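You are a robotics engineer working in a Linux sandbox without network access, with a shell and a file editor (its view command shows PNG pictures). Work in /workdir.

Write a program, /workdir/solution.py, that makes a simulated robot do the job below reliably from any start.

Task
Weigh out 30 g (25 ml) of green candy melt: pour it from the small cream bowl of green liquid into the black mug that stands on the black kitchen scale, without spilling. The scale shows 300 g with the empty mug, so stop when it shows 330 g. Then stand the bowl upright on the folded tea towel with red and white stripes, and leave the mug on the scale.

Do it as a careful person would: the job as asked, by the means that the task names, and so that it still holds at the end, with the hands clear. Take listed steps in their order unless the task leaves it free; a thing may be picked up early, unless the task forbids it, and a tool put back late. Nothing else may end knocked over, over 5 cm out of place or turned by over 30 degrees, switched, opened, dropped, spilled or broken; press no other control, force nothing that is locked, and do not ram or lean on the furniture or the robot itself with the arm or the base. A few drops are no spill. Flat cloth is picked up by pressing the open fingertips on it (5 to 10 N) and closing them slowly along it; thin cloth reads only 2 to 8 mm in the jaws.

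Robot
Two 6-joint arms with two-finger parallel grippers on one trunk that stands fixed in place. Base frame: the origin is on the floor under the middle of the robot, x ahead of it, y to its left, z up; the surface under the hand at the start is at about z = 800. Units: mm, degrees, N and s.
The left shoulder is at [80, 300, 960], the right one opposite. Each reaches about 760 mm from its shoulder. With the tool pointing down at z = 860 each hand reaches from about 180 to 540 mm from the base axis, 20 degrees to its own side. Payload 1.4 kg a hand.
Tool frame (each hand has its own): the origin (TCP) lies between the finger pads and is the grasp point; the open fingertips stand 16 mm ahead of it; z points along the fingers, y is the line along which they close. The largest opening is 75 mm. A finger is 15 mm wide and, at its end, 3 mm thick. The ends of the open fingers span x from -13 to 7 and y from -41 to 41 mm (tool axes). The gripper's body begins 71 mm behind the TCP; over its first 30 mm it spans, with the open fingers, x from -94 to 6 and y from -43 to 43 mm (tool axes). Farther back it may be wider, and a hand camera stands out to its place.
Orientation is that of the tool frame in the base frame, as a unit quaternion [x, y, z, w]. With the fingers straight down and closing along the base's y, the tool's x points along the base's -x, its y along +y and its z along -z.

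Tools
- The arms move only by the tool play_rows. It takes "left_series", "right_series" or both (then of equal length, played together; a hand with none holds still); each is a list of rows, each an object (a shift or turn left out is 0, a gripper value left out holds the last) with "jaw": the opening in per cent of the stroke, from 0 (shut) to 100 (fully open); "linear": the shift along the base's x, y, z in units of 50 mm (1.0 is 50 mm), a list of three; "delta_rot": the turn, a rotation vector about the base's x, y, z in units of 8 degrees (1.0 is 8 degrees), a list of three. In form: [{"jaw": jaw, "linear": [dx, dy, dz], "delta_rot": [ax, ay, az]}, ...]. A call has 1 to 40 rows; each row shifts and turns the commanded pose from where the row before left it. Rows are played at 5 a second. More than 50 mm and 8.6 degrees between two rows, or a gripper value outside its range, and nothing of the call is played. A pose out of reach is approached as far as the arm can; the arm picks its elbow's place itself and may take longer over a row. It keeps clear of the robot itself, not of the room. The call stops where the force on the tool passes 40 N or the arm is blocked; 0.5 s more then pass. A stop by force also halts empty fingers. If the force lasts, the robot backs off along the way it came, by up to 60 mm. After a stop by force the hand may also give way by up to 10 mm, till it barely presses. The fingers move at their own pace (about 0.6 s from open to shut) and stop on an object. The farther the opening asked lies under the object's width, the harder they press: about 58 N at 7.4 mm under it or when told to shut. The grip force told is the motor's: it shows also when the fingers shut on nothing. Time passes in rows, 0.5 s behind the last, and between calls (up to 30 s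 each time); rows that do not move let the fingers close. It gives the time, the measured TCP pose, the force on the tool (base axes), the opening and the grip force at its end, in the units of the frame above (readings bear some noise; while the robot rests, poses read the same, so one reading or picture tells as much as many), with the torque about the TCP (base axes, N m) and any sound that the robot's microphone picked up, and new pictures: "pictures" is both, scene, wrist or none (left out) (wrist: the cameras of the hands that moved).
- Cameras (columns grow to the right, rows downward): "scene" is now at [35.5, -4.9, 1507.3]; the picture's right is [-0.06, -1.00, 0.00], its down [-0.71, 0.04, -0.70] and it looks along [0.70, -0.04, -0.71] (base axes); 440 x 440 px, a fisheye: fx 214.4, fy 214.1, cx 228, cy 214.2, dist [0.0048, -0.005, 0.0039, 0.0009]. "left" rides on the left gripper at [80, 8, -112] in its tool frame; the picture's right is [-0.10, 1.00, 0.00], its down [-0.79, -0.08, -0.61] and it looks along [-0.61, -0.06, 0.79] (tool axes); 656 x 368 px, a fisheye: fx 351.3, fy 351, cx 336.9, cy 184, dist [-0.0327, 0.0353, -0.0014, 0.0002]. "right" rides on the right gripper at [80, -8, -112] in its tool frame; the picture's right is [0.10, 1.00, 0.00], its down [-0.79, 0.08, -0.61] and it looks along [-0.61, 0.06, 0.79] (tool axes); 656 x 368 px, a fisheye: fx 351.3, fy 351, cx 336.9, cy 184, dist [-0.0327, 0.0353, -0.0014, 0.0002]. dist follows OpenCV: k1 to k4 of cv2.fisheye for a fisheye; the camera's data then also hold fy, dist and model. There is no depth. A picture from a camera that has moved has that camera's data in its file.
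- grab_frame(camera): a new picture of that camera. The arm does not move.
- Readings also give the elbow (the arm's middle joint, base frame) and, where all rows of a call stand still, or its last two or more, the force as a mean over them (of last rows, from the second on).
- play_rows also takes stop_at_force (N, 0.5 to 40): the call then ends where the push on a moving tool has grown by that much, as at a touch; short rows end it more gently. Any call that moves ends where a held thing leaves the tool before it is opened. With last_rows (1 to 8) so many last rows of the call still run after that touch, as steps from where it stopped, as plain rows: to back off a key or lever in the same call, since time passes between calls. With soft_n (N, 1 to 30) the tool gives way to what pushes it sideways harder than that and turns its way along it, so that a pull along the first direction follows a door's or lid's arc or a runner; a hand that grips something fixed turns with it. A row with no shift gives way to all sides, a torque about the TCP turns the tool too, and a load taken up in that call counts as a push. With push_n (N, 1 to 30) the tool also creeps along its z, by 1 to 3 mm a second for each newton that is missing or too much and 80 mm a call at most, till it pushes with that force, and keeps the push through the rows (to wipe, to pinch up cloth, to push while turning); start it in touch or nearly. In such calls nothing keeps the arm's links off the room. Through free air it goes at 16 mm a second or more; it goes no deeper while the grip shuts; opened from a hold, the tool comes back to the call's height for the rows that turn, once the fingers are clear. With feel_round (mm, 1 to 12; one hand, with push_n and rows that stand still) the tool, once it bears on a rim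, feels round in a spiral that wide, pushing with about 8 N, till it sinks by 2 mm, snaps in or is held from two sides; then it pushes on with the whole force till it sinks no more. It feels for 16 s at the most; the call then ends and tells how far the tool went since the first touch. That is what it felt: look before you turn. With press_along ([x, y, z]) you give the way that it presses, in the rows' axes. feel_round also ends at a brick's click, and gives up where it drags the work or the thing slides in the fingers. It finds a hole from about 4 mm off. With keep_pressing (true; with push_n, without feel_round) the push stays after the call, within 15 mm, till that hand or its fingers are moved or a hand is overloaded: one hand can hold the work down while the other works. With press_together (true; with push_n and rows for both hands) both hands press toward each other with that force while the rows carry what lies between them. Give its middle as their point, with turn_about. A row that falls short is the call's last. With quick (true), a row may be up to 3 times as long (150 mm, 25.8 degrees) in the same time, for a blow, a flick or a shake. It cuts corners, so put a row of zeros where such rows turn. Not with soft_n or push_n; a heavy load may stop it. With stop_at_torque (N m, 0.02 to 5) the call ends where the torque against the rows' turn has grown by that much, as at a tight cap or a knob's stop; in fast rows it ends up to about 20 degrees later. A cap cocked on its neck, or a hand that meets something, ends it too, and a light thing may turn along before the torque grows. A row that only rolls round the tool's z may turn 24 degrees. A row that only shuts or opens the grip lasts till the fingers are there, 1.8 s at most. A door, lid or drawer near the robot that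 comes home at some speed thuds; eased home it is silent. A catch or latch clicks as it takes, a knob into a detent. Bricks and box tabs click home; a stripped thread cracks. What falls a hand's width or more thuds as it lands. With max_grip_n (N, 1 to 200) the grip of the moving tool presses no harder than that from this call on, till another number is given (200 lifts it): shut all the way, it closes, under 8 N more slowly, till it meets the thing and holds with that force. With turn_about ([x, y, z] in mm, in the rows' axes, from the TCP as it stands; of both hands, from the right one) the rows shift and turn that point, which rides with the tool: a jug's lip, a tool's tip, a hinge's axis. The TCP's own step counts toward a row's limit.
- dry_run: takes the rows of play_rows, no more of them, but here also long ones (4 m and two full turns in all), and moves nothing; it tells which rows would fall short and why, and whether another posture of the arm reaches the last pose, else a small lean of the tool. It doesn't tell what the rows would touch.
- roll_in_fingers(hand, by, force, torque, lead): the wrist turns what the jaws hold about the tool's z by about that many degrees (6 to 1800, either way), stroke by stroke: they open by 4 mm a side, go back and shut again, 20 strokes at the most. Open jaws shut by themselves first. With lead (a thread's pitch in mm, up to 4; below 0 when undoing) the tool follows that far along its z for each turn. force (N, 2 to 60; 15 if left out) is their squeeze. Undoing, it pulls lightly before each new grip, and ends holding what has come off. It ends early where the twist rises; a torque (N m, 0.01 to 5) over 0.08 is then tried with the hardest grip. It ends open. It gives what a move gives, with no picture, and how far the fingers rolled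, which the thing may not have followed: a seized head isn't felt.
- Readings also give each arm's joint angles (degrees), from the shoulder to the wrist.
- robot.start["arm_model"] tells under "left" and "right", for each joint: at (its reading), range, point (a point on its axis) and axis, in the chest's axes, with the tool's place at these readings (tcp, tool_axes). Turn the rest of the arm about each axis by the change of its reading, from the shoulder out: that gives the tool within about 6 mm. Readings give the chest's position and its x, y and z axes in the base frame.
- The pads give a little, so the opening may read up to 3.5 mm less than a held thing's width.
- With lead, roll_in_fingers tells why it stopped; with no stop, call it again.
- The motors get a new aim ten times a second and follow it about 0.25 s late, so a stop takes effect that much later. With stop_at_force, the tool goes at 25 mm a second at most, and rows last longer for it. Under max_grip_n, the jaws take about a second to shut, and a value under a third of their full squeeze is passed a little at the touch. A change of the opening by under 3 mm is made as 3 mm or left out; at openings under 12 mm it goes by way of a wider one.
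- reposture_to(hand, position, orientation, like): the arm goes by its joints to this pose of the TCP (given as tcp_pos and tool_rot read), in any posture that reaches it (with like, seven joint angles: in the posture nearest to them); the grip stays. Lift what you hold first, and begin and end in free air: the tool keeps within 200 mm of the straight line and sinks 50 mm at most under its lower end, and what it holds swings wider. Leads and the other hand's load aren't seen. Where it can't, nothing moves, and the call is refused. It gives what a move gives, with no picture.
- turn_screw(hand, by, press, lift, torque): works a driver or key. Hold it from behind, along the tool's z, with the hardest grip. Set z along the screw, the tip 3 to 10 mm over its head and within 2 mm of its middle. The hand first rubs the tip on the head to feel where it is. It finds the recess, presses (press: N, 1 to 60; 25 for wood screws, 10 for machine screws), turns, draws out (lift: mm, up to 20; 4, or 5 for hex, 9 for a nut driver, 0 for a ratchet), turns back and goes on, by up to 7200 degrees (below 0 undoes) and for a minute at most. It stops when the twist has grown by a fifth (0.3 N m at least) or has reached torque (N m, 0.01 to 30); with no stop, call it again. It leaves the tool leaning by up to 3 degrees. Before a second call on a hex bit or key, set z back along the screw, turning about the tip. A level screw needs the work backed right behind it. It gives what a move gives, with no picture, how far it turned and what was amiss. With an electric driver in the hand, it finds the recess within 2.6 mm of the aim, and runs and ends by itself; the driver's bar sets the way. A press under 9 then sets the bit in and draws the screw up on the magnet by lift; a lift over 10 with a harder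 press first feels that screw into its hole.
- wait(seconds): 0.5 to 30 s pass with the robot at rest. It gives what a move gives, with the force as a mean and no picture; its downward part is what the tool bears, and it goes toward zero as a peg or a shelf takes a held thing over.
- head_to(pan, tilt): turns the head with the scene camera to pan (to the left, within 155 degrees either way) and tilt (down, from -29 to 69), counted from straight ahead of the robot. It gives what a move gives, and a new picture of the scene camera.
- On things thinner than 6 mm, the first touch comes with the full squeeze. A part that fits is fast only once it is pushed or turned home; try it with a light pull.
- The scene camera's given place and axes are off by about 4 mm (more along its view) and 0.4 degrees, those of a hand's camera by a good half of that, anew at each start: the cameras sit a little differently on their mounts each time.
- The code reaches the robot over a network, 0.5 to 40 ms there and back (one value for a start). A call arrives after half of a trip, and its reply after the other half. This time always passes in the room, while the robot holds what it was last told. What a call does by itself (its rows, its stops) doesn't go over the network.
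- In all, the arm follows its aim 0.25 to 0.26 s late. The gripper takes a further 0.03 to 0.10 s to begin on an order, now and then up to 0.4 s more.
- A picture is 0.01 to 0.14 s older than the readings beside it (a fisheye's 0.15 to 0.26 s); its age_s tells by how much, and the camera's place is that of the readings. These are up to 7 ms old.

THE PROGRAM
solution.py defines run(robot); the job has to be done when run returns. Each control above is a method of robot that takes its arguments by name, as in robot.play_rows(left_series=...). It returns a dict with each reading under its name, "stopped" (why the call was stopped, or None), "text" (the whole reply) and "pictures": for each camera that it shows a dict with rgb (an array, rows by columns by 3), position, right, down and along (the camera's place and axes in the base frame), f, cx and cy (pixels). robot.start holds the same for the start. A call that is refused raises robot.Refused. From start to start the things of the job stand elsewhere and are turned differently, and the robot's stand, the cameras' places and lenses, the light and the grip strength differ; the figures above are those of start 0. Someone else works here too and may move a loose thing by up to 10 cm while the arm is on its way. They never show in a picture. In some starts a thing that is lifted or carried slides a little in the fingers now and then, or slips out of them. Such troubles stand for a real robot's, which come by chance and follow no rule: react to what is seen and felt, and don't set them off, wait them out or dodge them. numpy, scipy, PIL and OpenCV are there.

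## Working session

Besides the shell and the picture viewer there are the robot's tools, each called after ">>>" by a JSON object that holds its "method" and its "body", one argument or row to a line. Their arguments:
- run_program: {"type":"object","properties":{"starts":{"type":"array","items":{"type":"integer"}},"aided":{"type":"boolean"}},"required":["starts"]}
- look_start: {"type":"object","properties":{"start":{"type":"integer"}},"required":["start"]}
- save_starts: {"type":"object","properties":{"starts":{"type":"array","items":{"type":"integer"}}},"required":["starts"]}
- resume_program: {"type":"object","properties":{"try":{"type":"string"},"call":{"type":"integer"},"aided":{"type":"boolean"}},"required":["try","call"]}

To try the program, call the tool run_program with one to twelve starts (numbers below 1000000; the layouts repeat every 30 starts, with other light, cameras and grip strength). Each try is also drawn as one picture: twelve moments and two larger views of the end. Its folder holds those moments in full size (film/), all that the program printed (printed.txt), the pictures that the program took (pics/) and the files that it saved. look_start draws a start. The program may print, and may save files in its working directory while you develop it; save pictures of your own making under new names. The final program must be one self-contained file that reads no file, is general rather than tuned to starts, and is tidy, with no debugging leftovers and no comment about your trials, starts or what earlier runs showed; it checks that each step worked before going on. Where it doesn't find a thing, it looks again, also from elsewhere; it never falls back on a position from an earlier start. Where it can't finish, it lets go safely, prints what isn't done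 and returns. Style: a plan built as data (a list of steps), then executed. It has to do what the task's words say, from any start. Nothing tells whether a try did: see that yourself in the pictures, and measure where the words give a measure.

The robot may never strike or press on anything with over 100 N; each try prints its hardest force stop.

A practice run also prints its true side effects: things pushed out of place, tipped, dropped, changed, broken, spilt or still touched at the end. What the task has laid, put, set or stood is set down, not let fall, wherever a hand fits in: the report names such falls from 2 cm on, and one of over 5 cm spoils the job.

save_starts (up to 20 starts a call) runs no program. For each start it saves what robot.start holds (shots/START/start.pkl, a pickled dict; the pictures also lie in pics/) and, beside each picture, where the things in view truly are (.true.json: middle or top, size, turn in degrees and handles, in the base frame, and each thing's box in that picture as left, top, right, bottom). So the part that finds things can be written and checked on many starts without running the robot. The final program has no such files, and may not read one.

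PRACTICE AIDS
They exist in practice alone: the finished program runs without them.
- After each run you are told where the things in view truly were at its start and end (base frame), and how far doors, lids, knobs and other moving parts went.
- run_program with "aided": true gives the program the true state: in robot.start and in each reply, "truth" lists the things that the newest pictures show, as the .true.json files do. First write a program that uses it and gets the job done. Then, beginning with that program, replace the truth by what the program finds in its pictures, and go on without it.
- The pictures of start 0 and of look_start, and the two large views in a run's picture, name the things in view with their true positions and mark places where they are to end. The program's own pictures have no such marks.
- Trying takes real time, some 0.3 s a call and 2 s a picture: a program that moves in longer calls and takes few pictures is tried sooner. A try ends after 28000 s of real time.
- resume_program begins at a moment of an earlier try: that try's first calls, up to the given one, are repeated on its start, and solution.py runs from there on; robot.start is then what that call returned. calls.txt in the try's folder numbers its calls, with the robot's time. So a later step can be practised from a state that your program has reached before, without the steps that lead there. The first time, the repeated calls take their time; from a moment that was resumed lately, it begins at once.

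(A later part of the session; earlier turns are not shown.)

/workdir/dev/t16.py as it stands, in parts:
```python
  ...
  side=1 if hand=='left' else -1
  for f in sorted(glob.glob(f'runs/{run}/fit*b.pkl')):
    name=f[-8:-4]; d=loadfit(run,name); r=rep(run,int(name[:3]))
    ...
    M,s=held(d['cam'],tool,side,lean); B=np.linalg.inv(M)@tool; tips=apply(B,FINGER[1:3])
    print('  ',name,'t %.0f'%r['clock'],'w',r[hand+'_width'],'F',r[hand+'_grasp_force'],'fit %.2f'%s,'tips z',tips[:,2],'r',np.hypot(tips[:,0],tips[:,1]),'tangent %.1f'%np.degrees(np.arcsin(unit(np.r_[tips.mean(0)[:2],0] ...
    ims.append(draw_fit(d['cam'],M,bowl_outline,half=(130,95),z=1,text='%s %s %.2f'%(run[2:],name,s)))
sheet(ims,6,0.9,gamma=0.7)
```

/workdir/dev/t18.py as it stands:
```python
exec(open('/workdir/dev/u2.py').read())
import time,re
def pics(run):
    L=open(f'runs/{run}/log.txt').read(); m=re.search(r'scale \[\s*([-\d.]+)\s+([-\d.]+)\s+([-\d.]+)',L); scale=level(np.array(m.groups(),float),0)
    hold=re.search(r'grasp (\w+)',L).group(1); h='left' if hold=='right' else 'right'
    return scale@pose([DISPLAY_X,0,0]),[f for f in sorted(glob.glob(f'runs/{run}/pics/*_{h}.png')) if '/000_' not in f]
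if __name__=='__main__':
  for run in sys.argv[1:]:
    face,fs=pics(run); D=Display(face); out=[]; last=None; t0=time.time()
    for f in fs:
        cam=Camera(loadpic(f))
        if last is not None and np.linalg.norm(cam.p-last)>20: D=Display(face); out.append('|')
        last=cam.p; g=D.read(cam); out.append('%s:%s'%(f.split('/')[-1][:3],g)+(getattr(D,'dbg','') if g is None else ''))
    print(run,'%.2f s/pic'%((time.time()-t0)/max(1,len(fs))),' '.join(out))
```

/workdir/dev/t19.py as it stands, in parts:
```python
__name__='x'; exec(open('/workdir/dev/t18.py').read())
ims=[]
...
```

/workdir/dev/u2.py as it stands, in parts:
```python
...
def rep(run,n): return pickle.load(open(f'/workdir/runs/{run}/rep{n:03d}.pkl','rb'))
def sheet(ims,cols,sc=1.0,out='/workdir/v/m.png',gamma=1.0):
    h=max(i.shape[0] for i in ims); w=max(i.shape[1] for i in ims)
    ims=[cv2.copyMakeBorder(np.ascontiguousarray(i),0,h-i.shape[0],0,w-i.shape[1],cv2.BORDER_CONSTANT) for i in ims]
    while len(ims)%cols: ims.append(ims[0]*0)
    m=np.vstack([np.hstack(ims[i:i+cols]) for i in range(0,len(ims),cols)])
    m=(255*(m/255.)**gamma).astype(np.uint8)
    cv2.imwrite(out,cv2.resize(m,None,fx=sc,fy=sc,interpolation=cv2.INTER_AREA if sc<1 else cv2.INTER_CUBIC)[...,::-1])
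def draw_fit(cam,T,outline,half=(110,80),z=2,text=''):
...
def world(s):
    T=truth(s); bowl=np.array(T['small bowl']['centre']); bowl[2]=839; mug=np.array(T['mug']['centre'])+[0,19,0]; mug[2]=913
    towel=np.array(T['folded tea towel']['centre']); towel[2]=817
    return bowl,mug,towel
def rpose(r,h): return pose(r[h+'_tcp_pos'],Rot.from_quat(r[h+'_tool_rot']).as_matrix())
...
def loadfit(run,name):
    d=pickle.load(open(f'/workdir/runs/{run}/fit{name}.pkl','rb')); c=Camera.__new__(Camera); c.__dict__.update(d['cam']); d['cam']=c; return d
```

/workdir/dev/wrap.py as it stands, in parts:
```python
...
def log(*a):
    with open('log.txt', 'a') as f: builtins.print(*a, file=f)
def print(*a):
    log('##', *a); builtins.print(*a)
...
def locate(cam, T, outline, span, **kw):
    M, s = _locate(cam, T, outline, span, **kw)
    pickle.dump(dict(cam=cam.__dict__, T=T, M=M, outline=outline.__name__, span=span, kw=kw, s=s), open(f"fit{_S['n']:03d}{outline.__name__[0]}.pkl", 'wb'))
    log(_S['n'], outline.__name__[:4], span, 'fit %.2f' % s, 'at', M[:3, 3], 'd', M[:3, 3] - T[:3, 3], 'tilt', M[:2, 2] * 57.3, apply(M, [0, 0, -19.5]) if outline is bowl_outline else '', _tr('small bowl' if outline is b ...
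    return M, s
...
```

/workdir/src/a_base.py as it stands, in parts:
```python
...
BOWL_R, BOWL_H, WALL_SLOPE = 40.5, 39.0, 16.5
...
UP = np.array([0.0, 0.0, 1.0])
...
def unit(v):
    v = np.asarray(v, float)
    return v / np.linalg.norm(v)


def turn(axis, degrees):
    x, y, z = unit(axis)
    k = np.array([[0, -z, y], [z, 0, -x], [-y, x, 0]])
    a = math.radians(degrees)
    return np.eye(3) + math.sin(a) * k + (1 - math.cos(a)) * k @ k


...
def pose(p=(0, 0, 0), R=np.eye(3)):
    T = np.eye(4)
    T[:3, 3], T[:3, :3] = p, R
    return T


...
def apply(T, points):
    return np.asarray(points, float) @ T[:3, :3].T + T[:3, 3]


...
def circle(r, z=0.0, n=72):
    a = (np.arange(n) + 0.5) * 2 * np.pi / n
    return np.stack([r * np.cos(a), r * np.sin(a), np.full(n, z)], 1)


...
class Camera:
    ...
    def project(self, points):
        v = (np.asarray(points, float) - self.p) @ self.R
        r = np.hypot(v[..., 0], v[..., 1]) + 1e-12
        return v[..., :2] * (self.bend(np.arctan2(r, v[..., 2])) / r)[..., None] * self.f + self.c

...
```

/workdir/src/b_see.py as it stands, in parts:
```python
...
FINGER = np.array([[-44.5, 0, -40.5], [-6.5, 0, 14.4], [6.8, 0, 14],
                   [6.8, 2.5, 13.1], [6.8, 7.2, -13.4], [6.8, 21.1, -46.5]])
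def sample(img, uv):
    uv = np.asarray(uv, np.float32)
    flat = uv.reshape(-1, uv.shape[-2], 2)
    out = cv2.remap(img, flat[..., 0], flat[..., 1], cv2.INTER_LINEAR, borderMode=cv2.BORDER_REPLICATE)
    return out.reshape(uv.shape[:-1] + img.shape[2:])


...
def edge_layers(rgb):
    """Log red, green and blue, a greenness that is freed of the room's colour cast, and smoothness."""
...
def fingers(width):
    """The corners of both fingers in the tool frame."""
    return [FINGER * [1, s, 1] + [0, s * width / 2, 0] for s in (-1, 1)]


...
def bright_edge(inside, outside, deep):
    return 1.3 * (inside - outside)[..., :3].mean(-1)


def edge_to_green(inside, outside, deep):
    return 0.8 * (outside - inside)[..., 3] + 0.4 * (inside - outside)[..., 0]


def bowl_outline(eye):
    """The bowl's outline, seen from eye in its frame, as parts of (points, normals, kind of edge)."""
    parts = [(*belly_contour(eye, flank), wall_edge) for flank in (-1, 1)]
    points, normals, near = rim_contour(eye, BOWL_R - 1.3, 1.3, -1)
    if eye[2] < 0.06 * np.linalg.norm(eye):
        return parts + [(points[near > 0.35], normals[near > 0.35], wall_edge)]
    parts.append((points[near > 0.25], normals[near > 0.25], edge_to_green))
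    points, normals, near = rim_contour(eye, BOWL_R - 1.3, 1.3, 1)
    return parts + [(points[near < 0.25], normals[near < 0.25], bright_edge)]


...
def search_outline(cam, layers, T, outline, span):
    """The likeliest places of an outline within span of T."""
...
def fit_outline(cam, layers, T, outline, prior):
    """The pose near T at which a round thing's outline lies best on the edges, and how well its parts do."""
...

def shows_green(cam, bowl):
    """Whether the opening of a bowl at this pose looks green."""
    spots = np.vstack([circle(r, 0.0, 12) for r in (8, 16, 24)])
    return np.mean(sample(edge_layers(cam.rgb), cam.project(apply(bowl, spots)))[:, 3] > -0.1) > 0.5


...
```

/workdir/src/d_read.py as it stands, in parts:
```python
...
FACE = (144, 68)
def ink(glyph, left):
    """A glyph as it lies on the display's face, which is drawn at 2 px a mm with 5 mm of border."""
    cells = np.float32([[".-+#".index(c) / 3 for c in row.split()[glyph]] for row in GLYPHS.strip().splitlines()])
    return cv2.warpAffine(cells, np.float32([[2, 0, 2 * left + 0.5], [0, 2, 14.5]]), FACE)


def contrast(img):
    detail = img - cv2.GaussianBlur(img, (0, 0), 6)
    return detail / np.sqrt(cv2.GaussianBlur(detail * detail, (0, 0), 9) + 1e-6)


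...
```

View /workdir/v/m.png

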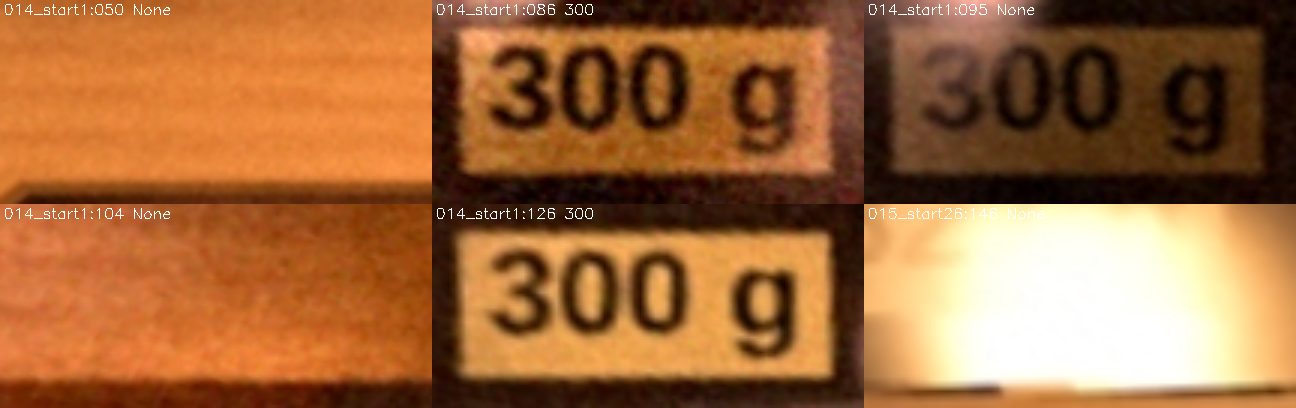

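```bash
cd /workdir; python3 - <<'E'
s=open('/workdir/dev/d_read_old.py').read()
a=s.index('def contrast(img):'); 
s=s[:a]+'''def contrast(img, size=6.0):
    """The picture's fine detail at an even strength, free of glare and shade."""
    detail = img - cv2.GaussianBlur(img, (0, 0), size)
    return detail / np.sqrt(cv2.GaussianBlur(detail * detail, (0, 0), 1.5 * size) + 1e-6)


class Display:
    """Finds the scale's display in a hand's picture and reads its three digits."""

    def __init__(self, frame):
        self.frame, self.warp = frame, None
        self.blank = np.full(FACE[::-1], 0.15, np.float32)
        self.blank[10:58, 10:134] = 1
        self.blank -= ink(10, 49.75)
        self.digits = np.array([[ink(d, 10 + 11.2 * k) for d in range(10)] for k in range(3)])
        typical = self.blank - self.digits[0, 3] - self.digits[1:].mean(1).sum(0)
        self.typical = contrast(cv2.GaussianBlur(typical, (0, 0), 1.5))

    def pixels(self, cam, warp, size):
        """Where the points of a drawing lie in the picture; warp takes them to mm on the display."""
        uv = np.stack([*np.meshgrid(np.arange(size[0]), np.arange(size[1])), np.ones(size[::-1])], -1) @ warp.T
        return cam.project(apply(self.frame, np.stack([-uv[..., 1], -uv[..., 0], 0 * uv[..., 0]], -1)))

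    def find(self, cam, grey):
        wide = np.array([[1.0, 0, -120], [0, 1.0, -100]])
        top = contrast(cv2.GaussianBlur(sample(grey, self.pixels(cam, wide, (240, 200))), (0, 0), 0.8), 3.0)
        found = []
        for size, angle in itertools.product((0.88, 0.94, 1.0, 1.07, 1.14), range(-12, 13, 3)):
            M = cv2.getRotationMatrix2D((72, 34), angle, size / 2) + [[0, 0, -36], [0, 0, -17]]
            match = cv2.matchTemplate(top, cv2.warpAffine(self.typical, M, (72, 34)), cv2.TM_CCOEFF_NORMED)
            _, score, _, at = cv2.minMaxLoc(match)
            found.append((score, M + np.c_[np.zeros((2, 2)), at + wide[:, 2]]))
        return max(found, key=lambda f: f[0])[1]

    def settle(self, cam, grey, warp):
        face = cv2.GaussianBlur(sample(grey, self.pixels(cam, warp, FACE)), (0, 0), 1.0)
        try:
            score, step = cv2.findTransformECC(self.typical, contrast(face), np.eye(2, 3, dtype=np.float32),
                                               cv2.MOTION_AFFINE, (3, 25, 1e-3), None, 3)
        except cv2.error:
            return warp, 0.0
        return warp @ np.vstack([step, [0, 0, 1]]), score

    def digit_fits(self, seen, kernel):
        """How well each digit, blurred by the kernel, fits at each of the three places."""
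        shown, fits = self.digits.mean(1), np.zeros((3, 10))
        for k in (0, 2, 1, 2):
            x, rest = round(20 + 22.4 * k), self.blank - shown.sum(0) + shown[k]
            for d, digit in enumerate(self.digits[k]):
                look = contrast(cv2.filter2D(rest - digit, -1, kernel))[13:46, x:x + 21]
                fits[k, d] = cv2.matchTemplate(seen[12:47, x - 2:x + 23], look, cv2.TM_CCOEFF_NORMED).max()
            shown[k] = self.digits[k, fits[k].argmax()]
        return fits

    def read(self, cam):
        """The grams shown, or None where the picture leaves doubt."""
        grey = cam.rgb.astype(np.float32).mean(2)
        warp, score = (None, 0.0) if self.warp is None else self.settle(cam, grey, self.warp)
        if score < 0.75:
            warp, score = self.settle(cam, grey, self.settle(cam, grey, self.find(cam, grey))[0])
        self.dbg='(s%.2f)'%score
        if score < 0.6:
            return None
        self.warp, uv = warp, self.pixels(cam, warp, FACE)
        seen = contrast(cv2.GaussianBlur(sample(grey, uv), (0, 0), 0.8))
        offsets = np.moveaxis(np.mgrid[-7:8, -7:8], 0, -1) @ [uv[35, 49] - uv[34, 49], uv[34, 50] - uv[34, 49]]
        kernels = [np.exp(-0.5 * (offsets ** 2).sum(-1) / blur ** 2) for blur in (0.7, 1.05, 1.5)]
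        fits = max((self.digit_fits(seen, k / k.sum()) for k in kernels), key=lambda f: f.max(1).sum())
        second, best = np.sort(fits)[:, -2:].T
        self.dbg+=str(fits.argmax(1))+str((best*100).round())+str((second*100).round()); self.q=(best.min(),((1 - best) / (1 - second)).max())
        if best.min() < 0.65 or ((1 - best) / (1 - second)).max() > 0.85:
            return None
        return int(fits.argmax(1) @ [100, 10, 1])
'''
open('/workdir/src/d_read.py','w').write(s)
s=open('/workdir/dev/t18.py').read()
s=s.replace("last=cam.p; g=D.read(cam);","last=cam.p; g=D.read(cam); Q+=[D.q]*(g is not None);").replace("out=[];","out=[]; Q=[];").replace("' '.join(out))","' '.join(out),(100*np.percentile(Q,[0,10,50,90,100],axis=0).T).round())")
open('/workdir/dev/t18.py','w').write(s)
E
python3 dev/t18.py 014_start1 015_start26 015_start2 014_start2 | sed 's/ [0-9][0-9][0-9]:\([0-9]\)/ \1/g'
```

```text
014_start1 0.15 s/pic 300 300 300 300 300 300 300 300 | 300 300 300 300 300 300 300 300 300 300 | 300 300 300 300 300 300 301 302 303 305 306 308 309 310 312 313 315 316 317 319 320 321 322 322 323 324 325 325 326 327 327 328 328 329 329 329 330 329 326 326 326 331 327 327 327 327 327 327 327 327 327 327 327 327 332 334 329 329 329 335 331 331 332 332 [[90. 95. 96. 97. 98.]
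 [12. 13. 19. 28. 51.]]
015_start26 0.16 s/pic 300 300 300 | 300 300 300 300 303 306 312 315 321 323 327 329 332 332 328 327 327 327 327 327 327 | 327 327 327 | 146:None(s0.64)[3 2 7][96. 92. 60.][87. 77. 50.] 148:None(s0.65)[3 2 7][96. 91. 62.][87. 76. 49.] 150:None(s0.62)[3 2 7][95. 92. 60.][85. 72. 48.] 152:None(s0.62)[3 2 7][96. 93. 60.][86. 73. 52.] 154:None(s0.64)[3 2 7][96. 88. 59.][83. 72. 49.] 156:None(s0.64)[3 2 7][97. 87. 59.][83. 73. 48.] 159:None(s0.64)[3 2 7][95. 88. 63.][83. 75. 53.] 161:None(s0.61)[3 2 7][94. 90. 62.][83. 70. 53.] | 327 327 327 327 333 334 341 343 349 351 355 356 360 361 363 364 365 366 361 362 362 362 362 362 362 362 362 362 362 362 362 | 362 362 362 [[96. 96. 97. 97. 98.]
 [11. 14. 18. 22. 27.]]
015_start2 0.15 s/pic 300 300 300 300 300 300 300 300 310 312 322 323 319 319 319 319 319 319 319 319 319 | 319 319 319 319 326 327 333 335 343 345 352 354 357 359 362 363 364 365 360 360 361 361 361 361 361 361 361 361 361 361 361 [[95. 96. 97. 98. 98.]
 [10. 13. 18. 28. 30.]]
014_start2 0.15 s/pic 300 300 300 300 300 300 300 300 300 300 300 300 300 301 303 305 307 308 310 310 311 312 313 315 316 318 320 321 322 322 323 324 325 326 327 327 328 329 329 330 326 326 326 326 326 326 326 331 328 328 331 333 329 329 329 329 329 329 329 334 331 331 331 331 [[96. 97. 97. 98. 98.]
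 [ 9.  9. 16. 20. 22.]]
```

```bash
cd /workdir; python3 - <<'E'
s=open('/workdir/src/d_read.py').read()
s=s.replace("        self.dbg='(s%.2f)'%score\n","")
s='\n'.join(l for l in s.split('\n') if 'self.dbg' not in l).replace("best.min() < 0.65 or ((1 - best) / (1 - second)).max() > 0.85","best.min() < 0.72 or ((1 - best) / (1 - second)).max() > 0.75")
open('/workdir/src/d_read.py','w').write(s)
E
sed -i 's/ Q+=\[D.q\]\*(g is not None);//; s/,(100\*np.percentile.*$/)/' dev/t18.py
cat > dev/t20.py <<'E'
exec(open('/workdir/dev/u2.py').read())
import time
ims=[]
for f in sorted(glob.glob('runs/01[4-9]*/fit*b.pkl')):
    run=f.split('/')[1]; name=f[-8:-4]; d=loadfit(run,name)
    if d['span'] not in (32,14): continue
    r=rep(run,int(name[:3])); tr=[t['centre'] for t in r.get('truth',[]) if t['name']=='small bowl']
    t0=time.time(); M,s=locate(d['cam'],d['T'],bowl_outline,d['span'])
    print(run,name,d['span'],'old %.2f new %.2f'%(d['s'],s),'err',apply(M,[0,0,-19.5])-tr[0] if tr else None,'px',d['cam'].project(M[:3,3]-15*UP),'%.1fs'%(time.time()-t0))
    if d['span']==32: ims.append(draw_fit(d['cam'],M,bowl_outline,half=(120,90),z=1,text='%s %.2f'%(run[2:],s)))
sheet(ims,5,1.25,gamma=0.7)
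E
python3 dev/t20.py
```

```text
014_start1 009b 32 old 0.66 new 0.66 err [-5.   0.3 -5.3] px [255.7  38.9] 0.2s
014_start1 012b 14 old 0.62 new 0.62 err [-2.6 -0.3 -3.9] px [268.7  60.2] 0.1s
014_start2 009b 32 old 0.58 new 0.58 err [-6.3  1.9  1.3] px [394.5  62.8] 0.2s
014_start2 012b 14 old 0.63 new 0.63 err [-4.5  0.7  1.1] px [401.4  84.3] 0.1s
015_start2 009b 32 old 0.56 new 0.56 err [-7.7  2.1  2.3] px [396.1  64.6] 0.2s
015_start2 012b 14 old 0.63 new 0.63 err [-3.6 -1.   1.2] px [393.9  86.5] 0.1s
015_start23 009b 32 old 0.40 new 0.40 err [-5.2 -0.6 -0.5] px [248.5  36.9] 0.2s
015_start26 009b 32 old 0.57 new 0.57 err [-6.1  4.2 14.9] px [412.8  74.7] 0.2s
015_start26 012b 14 old 0.52 new 0.52 err [-4.6  5.4 12. ] px [388.4  70.2] 0.1s
016_start102 009b 32 old 0.66 new 0.66 err [-4.8 -3.5  1.5] px [202.2  69.6] 0.2s
016_start102 012b 14 old 0.75 new 0.75 err [-0.3 -1.4  0.1] px [264.1  50.9] 0.1s
016_start31 009b 32 old 0.66 new 0.66 err [-4.8  1.6 -5. ] px [257.2  42.4] 0.2s
016_start31 012b 14 old 0.64 new 0.64 err [-2.6  0.5 -3.9] px [264.6  76.1] 0.1s
016_start32 009b 32 old 0.59 new 0.59 err [-8.8  2.   1.8] px [406.4  64. ] 0.2s
016_start32 012b 14 old 0.61 new 0.61 err [-6.4  0.8  1.5] px [400.8  87. ] 0.1s
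016_start42 009b 32 old 0.66 new 0.66 err [-6.8 -3.8  1.6] px [208.6  68.6] 0.2s
016_start42 012b 14 old 0.65 new 0.65 err [-2.9 -0.9  1.9] px [265.6  44. ] 0.1s
016_start61 009b 32 old 0.66 new 0.66 err [-4.6  1.5 -5.8] px [255.2  37.5] 0.2s
016_start61 012b 14 old 0.65 new 0.65 err [-1.5  2.1 -3.9] px [262.9  60.7] 0.1s
016_start62 009b 32 old 0.54 new 0.54 err [ 23.8   5.3 -24.6] px [394.2  40. ] 0.2s
016_start62 012b 14 old 0.32 new 0.32 err [ 19.5   2.7 -19.3] px [414.6  84. ] 0.1s
016_start91 009b 32 old 0.60 new 0.60 err [-4.5  1.8 -6.3] px [254.   40.4] 0.2s
016_start91 012b 14 old 0.66 new 0.66 err [-2.5  0.6 -4.1] px [259.9  64.8] 0.1s
```

View /workdir/v/m.png

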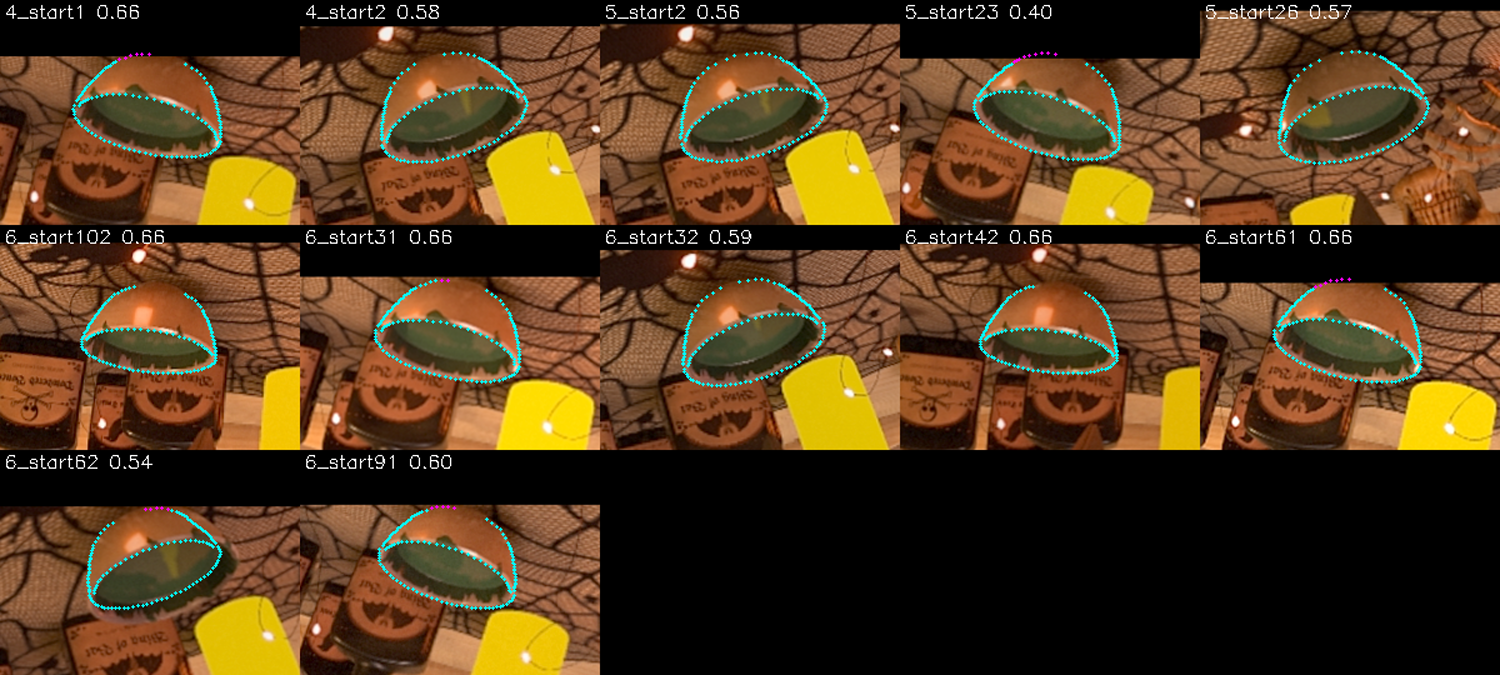

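```bash
cd /workdir; cat > dev/t21.py <<'E'
exec(open('/workdir/dev/u2.py').read())
ims=[]
for a in sys.argv[1:]:
    run,name=a.split(':'); d=loadfit(run,name); cam=d['cam']; L=edge_layers(cam.rgb)
    ims.append(draw_fit(cam,d['M'],lambda e:[],half=(120,80),z=1,text=a[2:]))
    c=copy.copy(cam); g=np.clip((L[...,3]+0.4)/0.9,0,1); c.rgb=cv2.applyColorMap((g*255).astype(np.uint8),cv2.COLORMAP_JET)[...,::-1].copy()
    ims.append(draw_fit(c,d['M'],lambda e:[],half=(120,80),z=1))
sheet(ims,4,1.55,gamma=0.8)
E
python3 dev/t21.py 016_start62:009b 016_start62:012b 015_start23:009b 015_start26:012b 016_start42:009b 014_start2:012b 015_start26:047b 016_start42:032b
```

```text
(no output)
```

View /workdir/v/m.png

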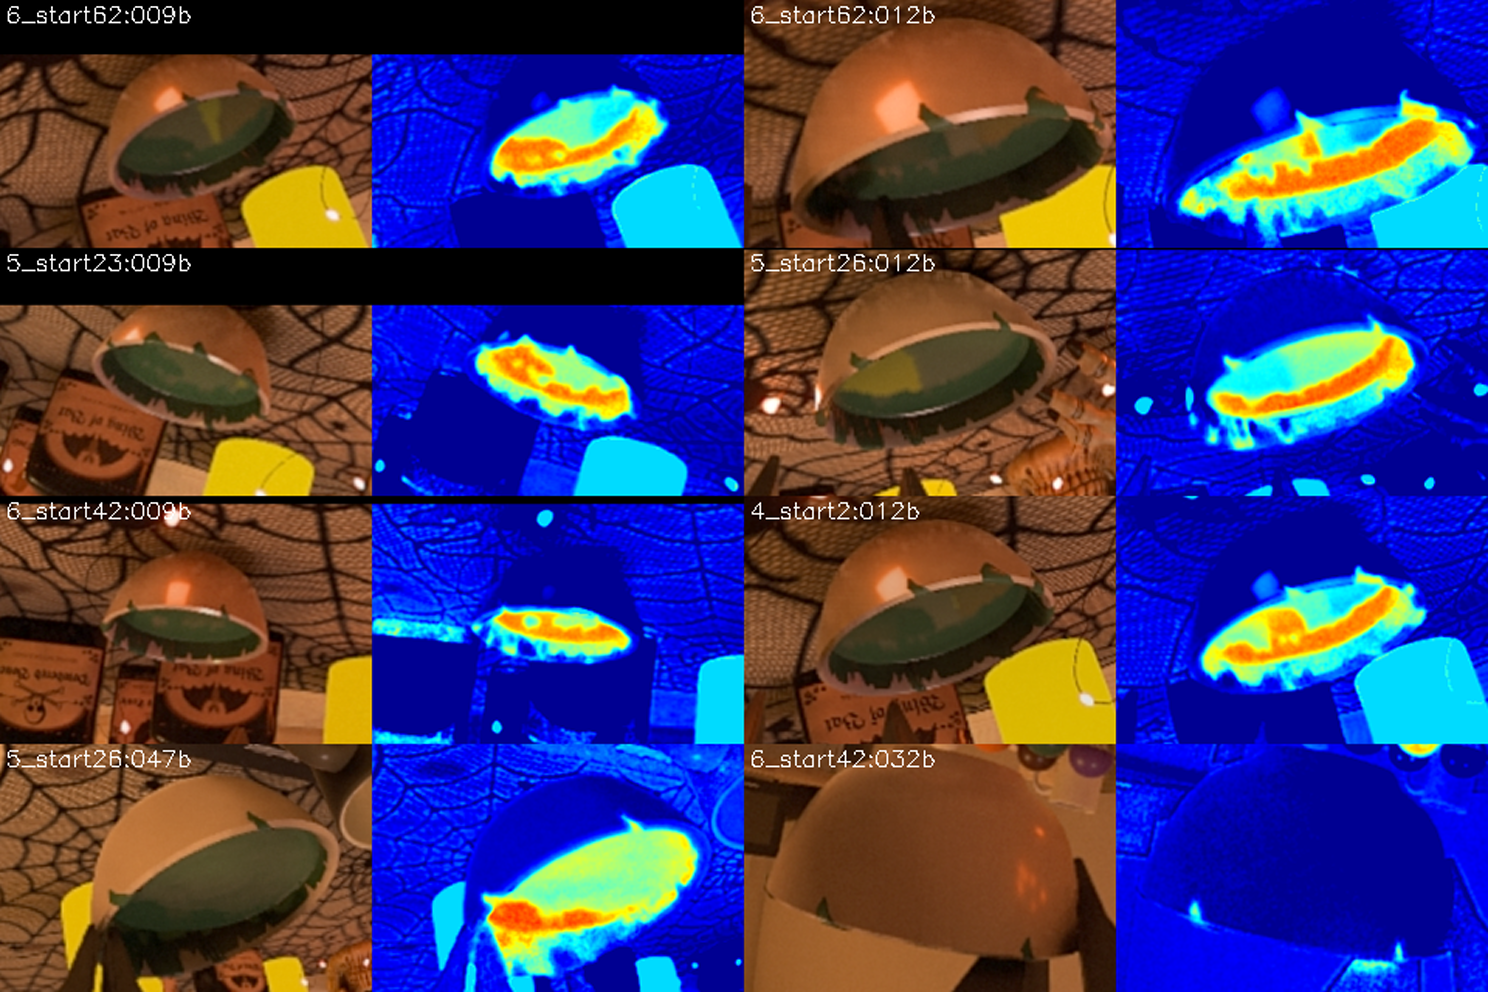

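```bash
cd /workdir; cp -r src dev/src_016; python3 - <<'E'
s=open('/workdir/src/b_see.py').read()
s=s.replace('''def edge_to_green(''','''def far_rim_edge(inside, outside, deep):
    return bright_edge(inside, outside, deep) * np.clip((0.04 - outside[..., 3]) / 0.12, 0, 1)


def edge_to_green(''')
s=s.replace("normals[near < 0.25], bright_edge)]","normals[near < 0.25], far_rim_edge)]")
a=s.index('def shows_green')
s=s[:a]+'''def best_fit(cam, guesses, outline, span, prior):
    layers = edge_layers(cam.rgb)
    seeds = guesses + [M for T in guesses for M in search_outline(cam, layers, T, outline, span)]
    fits = [fit_outline(cam, layers, M, outline, prior) for M in seeds]
    return max(fits, key=lambda f: f[1] - 0.005 * (prior(f[0]) ** 2).sum())


def locate(cam, T, outline, span, tilt=2.0):
    """Pose and fit (0 to 1) of a round thing expected within span of T and tilted from it by about tilt."""
    def prior(M):
        return np.r_[np.degrees(M[:3, 2] - T[:3, 2]) / tilt, 2 * (M[:3, 3] - T[:3, 3]) / span]

    return best_fit(cam, [T], outline, span, prior)


def locate_held(cam, T, tool):
    """Pose and fit of the bowl, which may have slid from T along the flat of the fingers."""
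    def prior(M):
        tipped, moved = (M[:3, 2:] - T[:3, 2:]).T @ tool[:3, :3]
        return np.r_[np.degrees(tipped) / [6, 2, 6], moved / [6, 2, 6]]

    tips = apply(tool, [0, 0, 8])
    turns = [turn(tool[:3, 1], angle) for angle in (0, -6, 6, 12)]
    return best_fit(cam, [pose(tips - R @ tips, R) @ T for R in turns], bowl_outline, 10, prior)


def shows_green(cam, bowl):
    """Whether the opening of a bowl at this pose looks green, and what lies round it doesn't."""
    green = edge_layers(cam.rgb)[..., 3]
    inside, around = (sample(green, cam.project(apply(bowl, circle(r)))) for r in (20, BOWL_R + 6))
    return np.mean(inside > -0.12) > 0.6 and np.mean(around > 0.05) < 0.12
'''
open('/workdir/src/b_see.py','w').write(s)
s=open('/workdir/dev/t20.py').read()
s=s.replace("'px',","shows_green(d['cam'],M),shows_green(d['cam'],d['M']),'px',")
open('/workdir/dev/t20.py','w').write(s)
E
python3 dev/t20.py; cat > dev/t22.py <<'E'
exec(open('/workdir/dev/u2.py').read())
import time
ims=[]
def desc(M,tool,side):
    B=np.linalg.inv(M)@tool; tips=apply(B,FINGER[1:3])
    return 'depth %.1f r %.1f tangent %.1f slope %.1f lean %.1f'%(-tips[1,2],np.hypot(*tips[1,:2]),np.degrees(np.arcsin(unit(np.r_[tips.mean(0)[:2],0])@np.cross(UP,unit(B[:3,1]*[1,1,0])))),np.degrees(np.arcsin(side*-B[2,1])),np.degrees(np.arctan2(B[2,0]*-1,-B[2,2])))
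for run in sys.argv[1:]:
  g=[l.split() for l in open(f'runs/{run}/log.txt') if l.startswith('grasp ')][0]; hand,lean=g[1],int(g[2])
  side=1 if hand=='left' else -1; last=None
  for f in sorted(glob.glob(f'runs/{run}/fit*b.pkl')):
    name=f[-8:-4]; d=loadfit(run,name); r=rep(run,int(name[:3])); tool=rpose(r,hand)
    if r[hand+'_width']>12: grip=np.linalg.inv(d['M'])@tool; last=desc(d['M'],tool,side); continue
    if last: print(run,'before',last); last=None
    t0=time.time(); M,s=locate_held(d['cam'],tool@np.linalg.inv(grip),tool); grip=np.linalg.inv(M)@tool
    print('  ',name,'w',r[hand+'_width'],'fit %.2f'%s,desc(M,tool,side),'tilt %.1f'%np.degrees(np.arccos(M[2,2])),[t['tilt'] for t in r.get('truth',[]) if t['name']=='small bowl'],'%.1fs'%(time.time()-t0))
    ims.append(draw_fit(d['cam'],M,bowl_outline,half=(130,95),z=1,text='%s %s %.2f'%(run[2:],name,s)))
sheet(ims,6,0.9,gamma=0.7)
E
python3 dev/t22.py 014_start1 014_start2 015_start2 015_start26 016_start61 016_start42 016_start91
```

```text
014_start1 009b 32 old 0.66 new 0.66 err [-5.   0.3 -5.3] True True px [255.7  38.9] 0.2s
014_start1 012b 14 old 0.62 new 0.62 err [-2.6 -0.3 -3.9] True True px [268.7  60.2] 0.2s
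014_start2 009b 32 old 0.58 new 0.58 err [-6.3  1.9  1.3] True True px [394.5  62.8] 0.2s
014_start2 012b 14 old 0.63 new 0.63 err [-4.5  0.7  1.1] True True px [401.4  84.3] 0.1s
015_start2 009b 32 old 0.56 new 0.58 err [-7.6  2.3  2.2] True True px [396.6  64.5] 0.2s
015_start2 012b 14 old 0.63 new 0.63 err [-3.6 -1.   1.2] True True px [393.9  86.5] 0.1s
015_start23 009b 32 old 0.40 new 0.40 err [-5.2 -0.6 -0.5] True True px [248.5  36.9] 0.2s
015_start26 009b 32 old 0.57 new 0.57 err [-6.1  4.2 14.9] True True px [412.8  74.7] 0.2s
015_start26 012b 14 old 0.52 new 0.52 err [-4.6  5.4 12. ] True True px [388.4  70.2] 0.1s
016_start102 009b 32 old 0.66 new 0.66 err [-4.8 -3.5  1.5] True True px [202.2  69.6] 0.2s
016_start102 012b 14 old 0.75 new 0.75 err [-0.3 -1.4  0.1] False False px [264.1  50.8] 0.1s
016_start31 009b 32 old 0.66 new 0.66 err [-4.8  1.6 -5. ] True True px [257.2  42.4] 0.2s
016_start31 012b 14 old 0.64 new 0.64 err [-2.6  0.5 -3.9] True True px [264.6  76.1] 0.1s
016_start32 009b 32 old 0.59 new 0.59 err [-8.8  2.   1.8] True True px [406.4  64. ] 0.2s
016_start32 012b 14 old 0.61 new 0.61 err [-6.4  0.8  1.5] True True px [400.8  87. ] 0.1s
016_start42 009b 32 old 0.66 new 0.66 err [-6.8 -3.8  1.6] True True px [208.6  68.6] 0.2s
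016_start42 012b 14 old 0.65 new 0.65 err [-2.9 -0.9  1.9] False False px [265.6  44. ] 0.2s
016_start61 009b 32 old 0.66 new 0.66 err [-4.6  1.5 -5.8] True True px [255.2  37.5] 0.2s
016_start61 012b 14 old 0.65 new 0.66 err [-1.5  2.2 -3.9] True True px [262.9  60.7] 0.1s
016_start62 009b 32 old 0.54 new 0.51 err [-7.2  0.2  0.6] True False px [401.   44.4] 0.2s
016_start62 012b 14 old 0.32 new 0.28 err [ 23.4   3.6 -21.3] False True px [413.1  83.5] 0.1s
016_start91 009b 32 old 0.60 new 0.60 err [-4.7  1.8 -6.2] True True px [254.   40.5] 0.2s
016_start91 012b 14 old 0.66 new 0.66 err [-2.6  0.6 -4. ] True True px [259.9  64.8] 0.1s
014_start1 before depth 14.8 r 34.5 tangent -13.1 slope 16.7 lean 49.7
   029b w 4.8 fit 0.66 depth 17.9 r 32.0 tangent -16.1 slope 18.5 lean 49.3 tilt 3.0 [3] 0.3s
   035b w 4.5 fit 0.66 depth 17.0 r 32.0 tangent -13.7 slope 19.4 lean 46.0 tilt 8.4 [9] 0.3s
   064b w 4.2 fit 0.65 depth 15.7 r 32.4 tangent -10.8 slope 19.4 lean 39.6 tilt 11.5 [13] 0.3s
   099b w 3.5 fit 0.65 depth 13.9 r 33.0 tangent -8.3 slope 19.5 lean 36.3 tilt 13.9 [15] 0.3s
   242b w 3.2 fit 0.60 depth 12.8 r 33.0 tangent -8.8 slope 19.5 lean 33.7 tilt 12.8 [15] 0.3s
014_start2 before depth 14.9 r 34.6 tangent -9.0 slope 16.6 lean 38.4
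   031b w 3.8 fit 0.63 depth 13.5 r 33.5 tangent -11.6 slope 16.7 lean 37.1 tilt 4.2 [4] 0.3s
   037b w 2.8 fit 0.61 depth 10.4 r 34.3 tangent -8.9 slope 17.5 lean 33.0 tilt 8.0 [6] 0.3s
   180b w 2.0 fit 0.66 depth 7.5 r 34.6 tangent -9.3 slope 19.0 lean 34.5 tilt 4.0 [3] 0.3s
015_start2 before depth 15.9 r 34.6 tangent -9.1 slope 16.4 lean 37.7
   022b w 4.0 fit 0.58 depth 15.9 r 32.6 tangent -13.6 slope 17.6 lean 36.1 tilt 4.0 [3] 0.3s
   030b w 3.6 fit 0.57 depth 15.4 r 32.1 tangent -13.4 slope 18.5 lean 32.4 tilt 9.3 [8] 0.3s
   089b w 3.6 fit 0.60 depth 15.2 r 32.5 tangent -12.2 slope 18.4 lean 32.4 tilt 9.0 [7] 0.3s
015_start26 before depth 14.5 r 34.5 tangent -6.4 slope 17.9 lean 36.1
   028b w 3.9 fit 0.47 depth 12.2 r 36.0 tangent -8.9 slope 16.2 lean 34.8 tilt 6.7 [4] 0.3s
   047b w 2.0 fit 0.59 depth 4.7 r 35.6 tangent -5.9 slope 20.4 lean 29.4 tilt 9.6 [11] 0.3s
   116b w 2.0 fit 0.67 depth 5.4 r 35.5 tangent -5.5 slope 21.7 lean 29.5 tilt 10.5 [10] 0.3s
016_start61 before depth 13.4 r 36.0 tangent -19.9 slope 15.7 lean 52.7
   037b w 4.1 fit 0.69 depth 9.1 r 34.9 tangent -8.5 slope 18.0 lean 57.0 tilt 4.2 [2] 0.3s
016_start42 before depth 14.3 r 35.5 tangent -19.2 slope 16.6 lean 62.2
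   025b w 8.4 fit 0.55 depth 19.0 r 31.5 tangent -24.2 slope 17.6 lean 61.9 tilt 0.5 [2] 0.3s
   032b w 8.0 fit 0.61 depth 20.7 r 30.8 tangent -26.9 slope 18.8 lean 58.5 tilt 0.9 [1] 0.3s
   039b w 8.0 fit 0.65 depth 20.9 r 30.7 tangent -27.1 slope 19.0 lean 58.2 tilt 0.6 [1] 0.3s
   046b w 8.0 fit 0.62 depth 20.9 r 30.8 tangent -27.5 slope 19.0 lean 58.2 tilt 1.0 [1] 0.3s
   053b w 8.0 fit 0.62 depth 21.5 r 30.7 tangent -28.5 slope 19.1 lean 57.1 tilt 2.0 [1] 0.3s
   060b w 8.0 fit 0.61 depth 21.6 r 30.6 tangent -28.2 slope 19.4 lean 57.4 tilt 1.7 [1] 0.3s
016_start91 before depth 14.4 r 34.6 tangent -10.9 slope 15.3 lean 49.5
   028b w 4.8 fit 0.66 depth 12.4 r 33.4 tangent -7.1 slope 18.4 lean 52.7 tilt 4.8 [4] 0.3s
   035b w 4.8 fit 0.67 depth 13.8 r 32.3 tangent -6.7 slope 20.1 lean 49.7 tilt 3.6 [3] 0.3s
   042b w 4.8 fit 0.67 depth 13.5 r 32.8 tangent -4.8 slope 20.4 lean 50.4 tilt 5.0 [3] 0.3s
   049b w 4.8 fit 0.68 depth 13.6 r 32.7 tangent -5.4 slope 20.5 lean 50.1 tilt 5.0 [3] 0.3s
   056b w 4.8 fit 0.72 depth 13.4 r 32.9 tangent -4.6 slope 20.3 lean 50.2 tilt 4.8 [3] 0.3s
   063b w 4.8 fit 0.69 depth 14.3 r 32.6 tangent -3.5 slope 22.3 lean 52.4 tilt 7.8 [3] 0.3s
```

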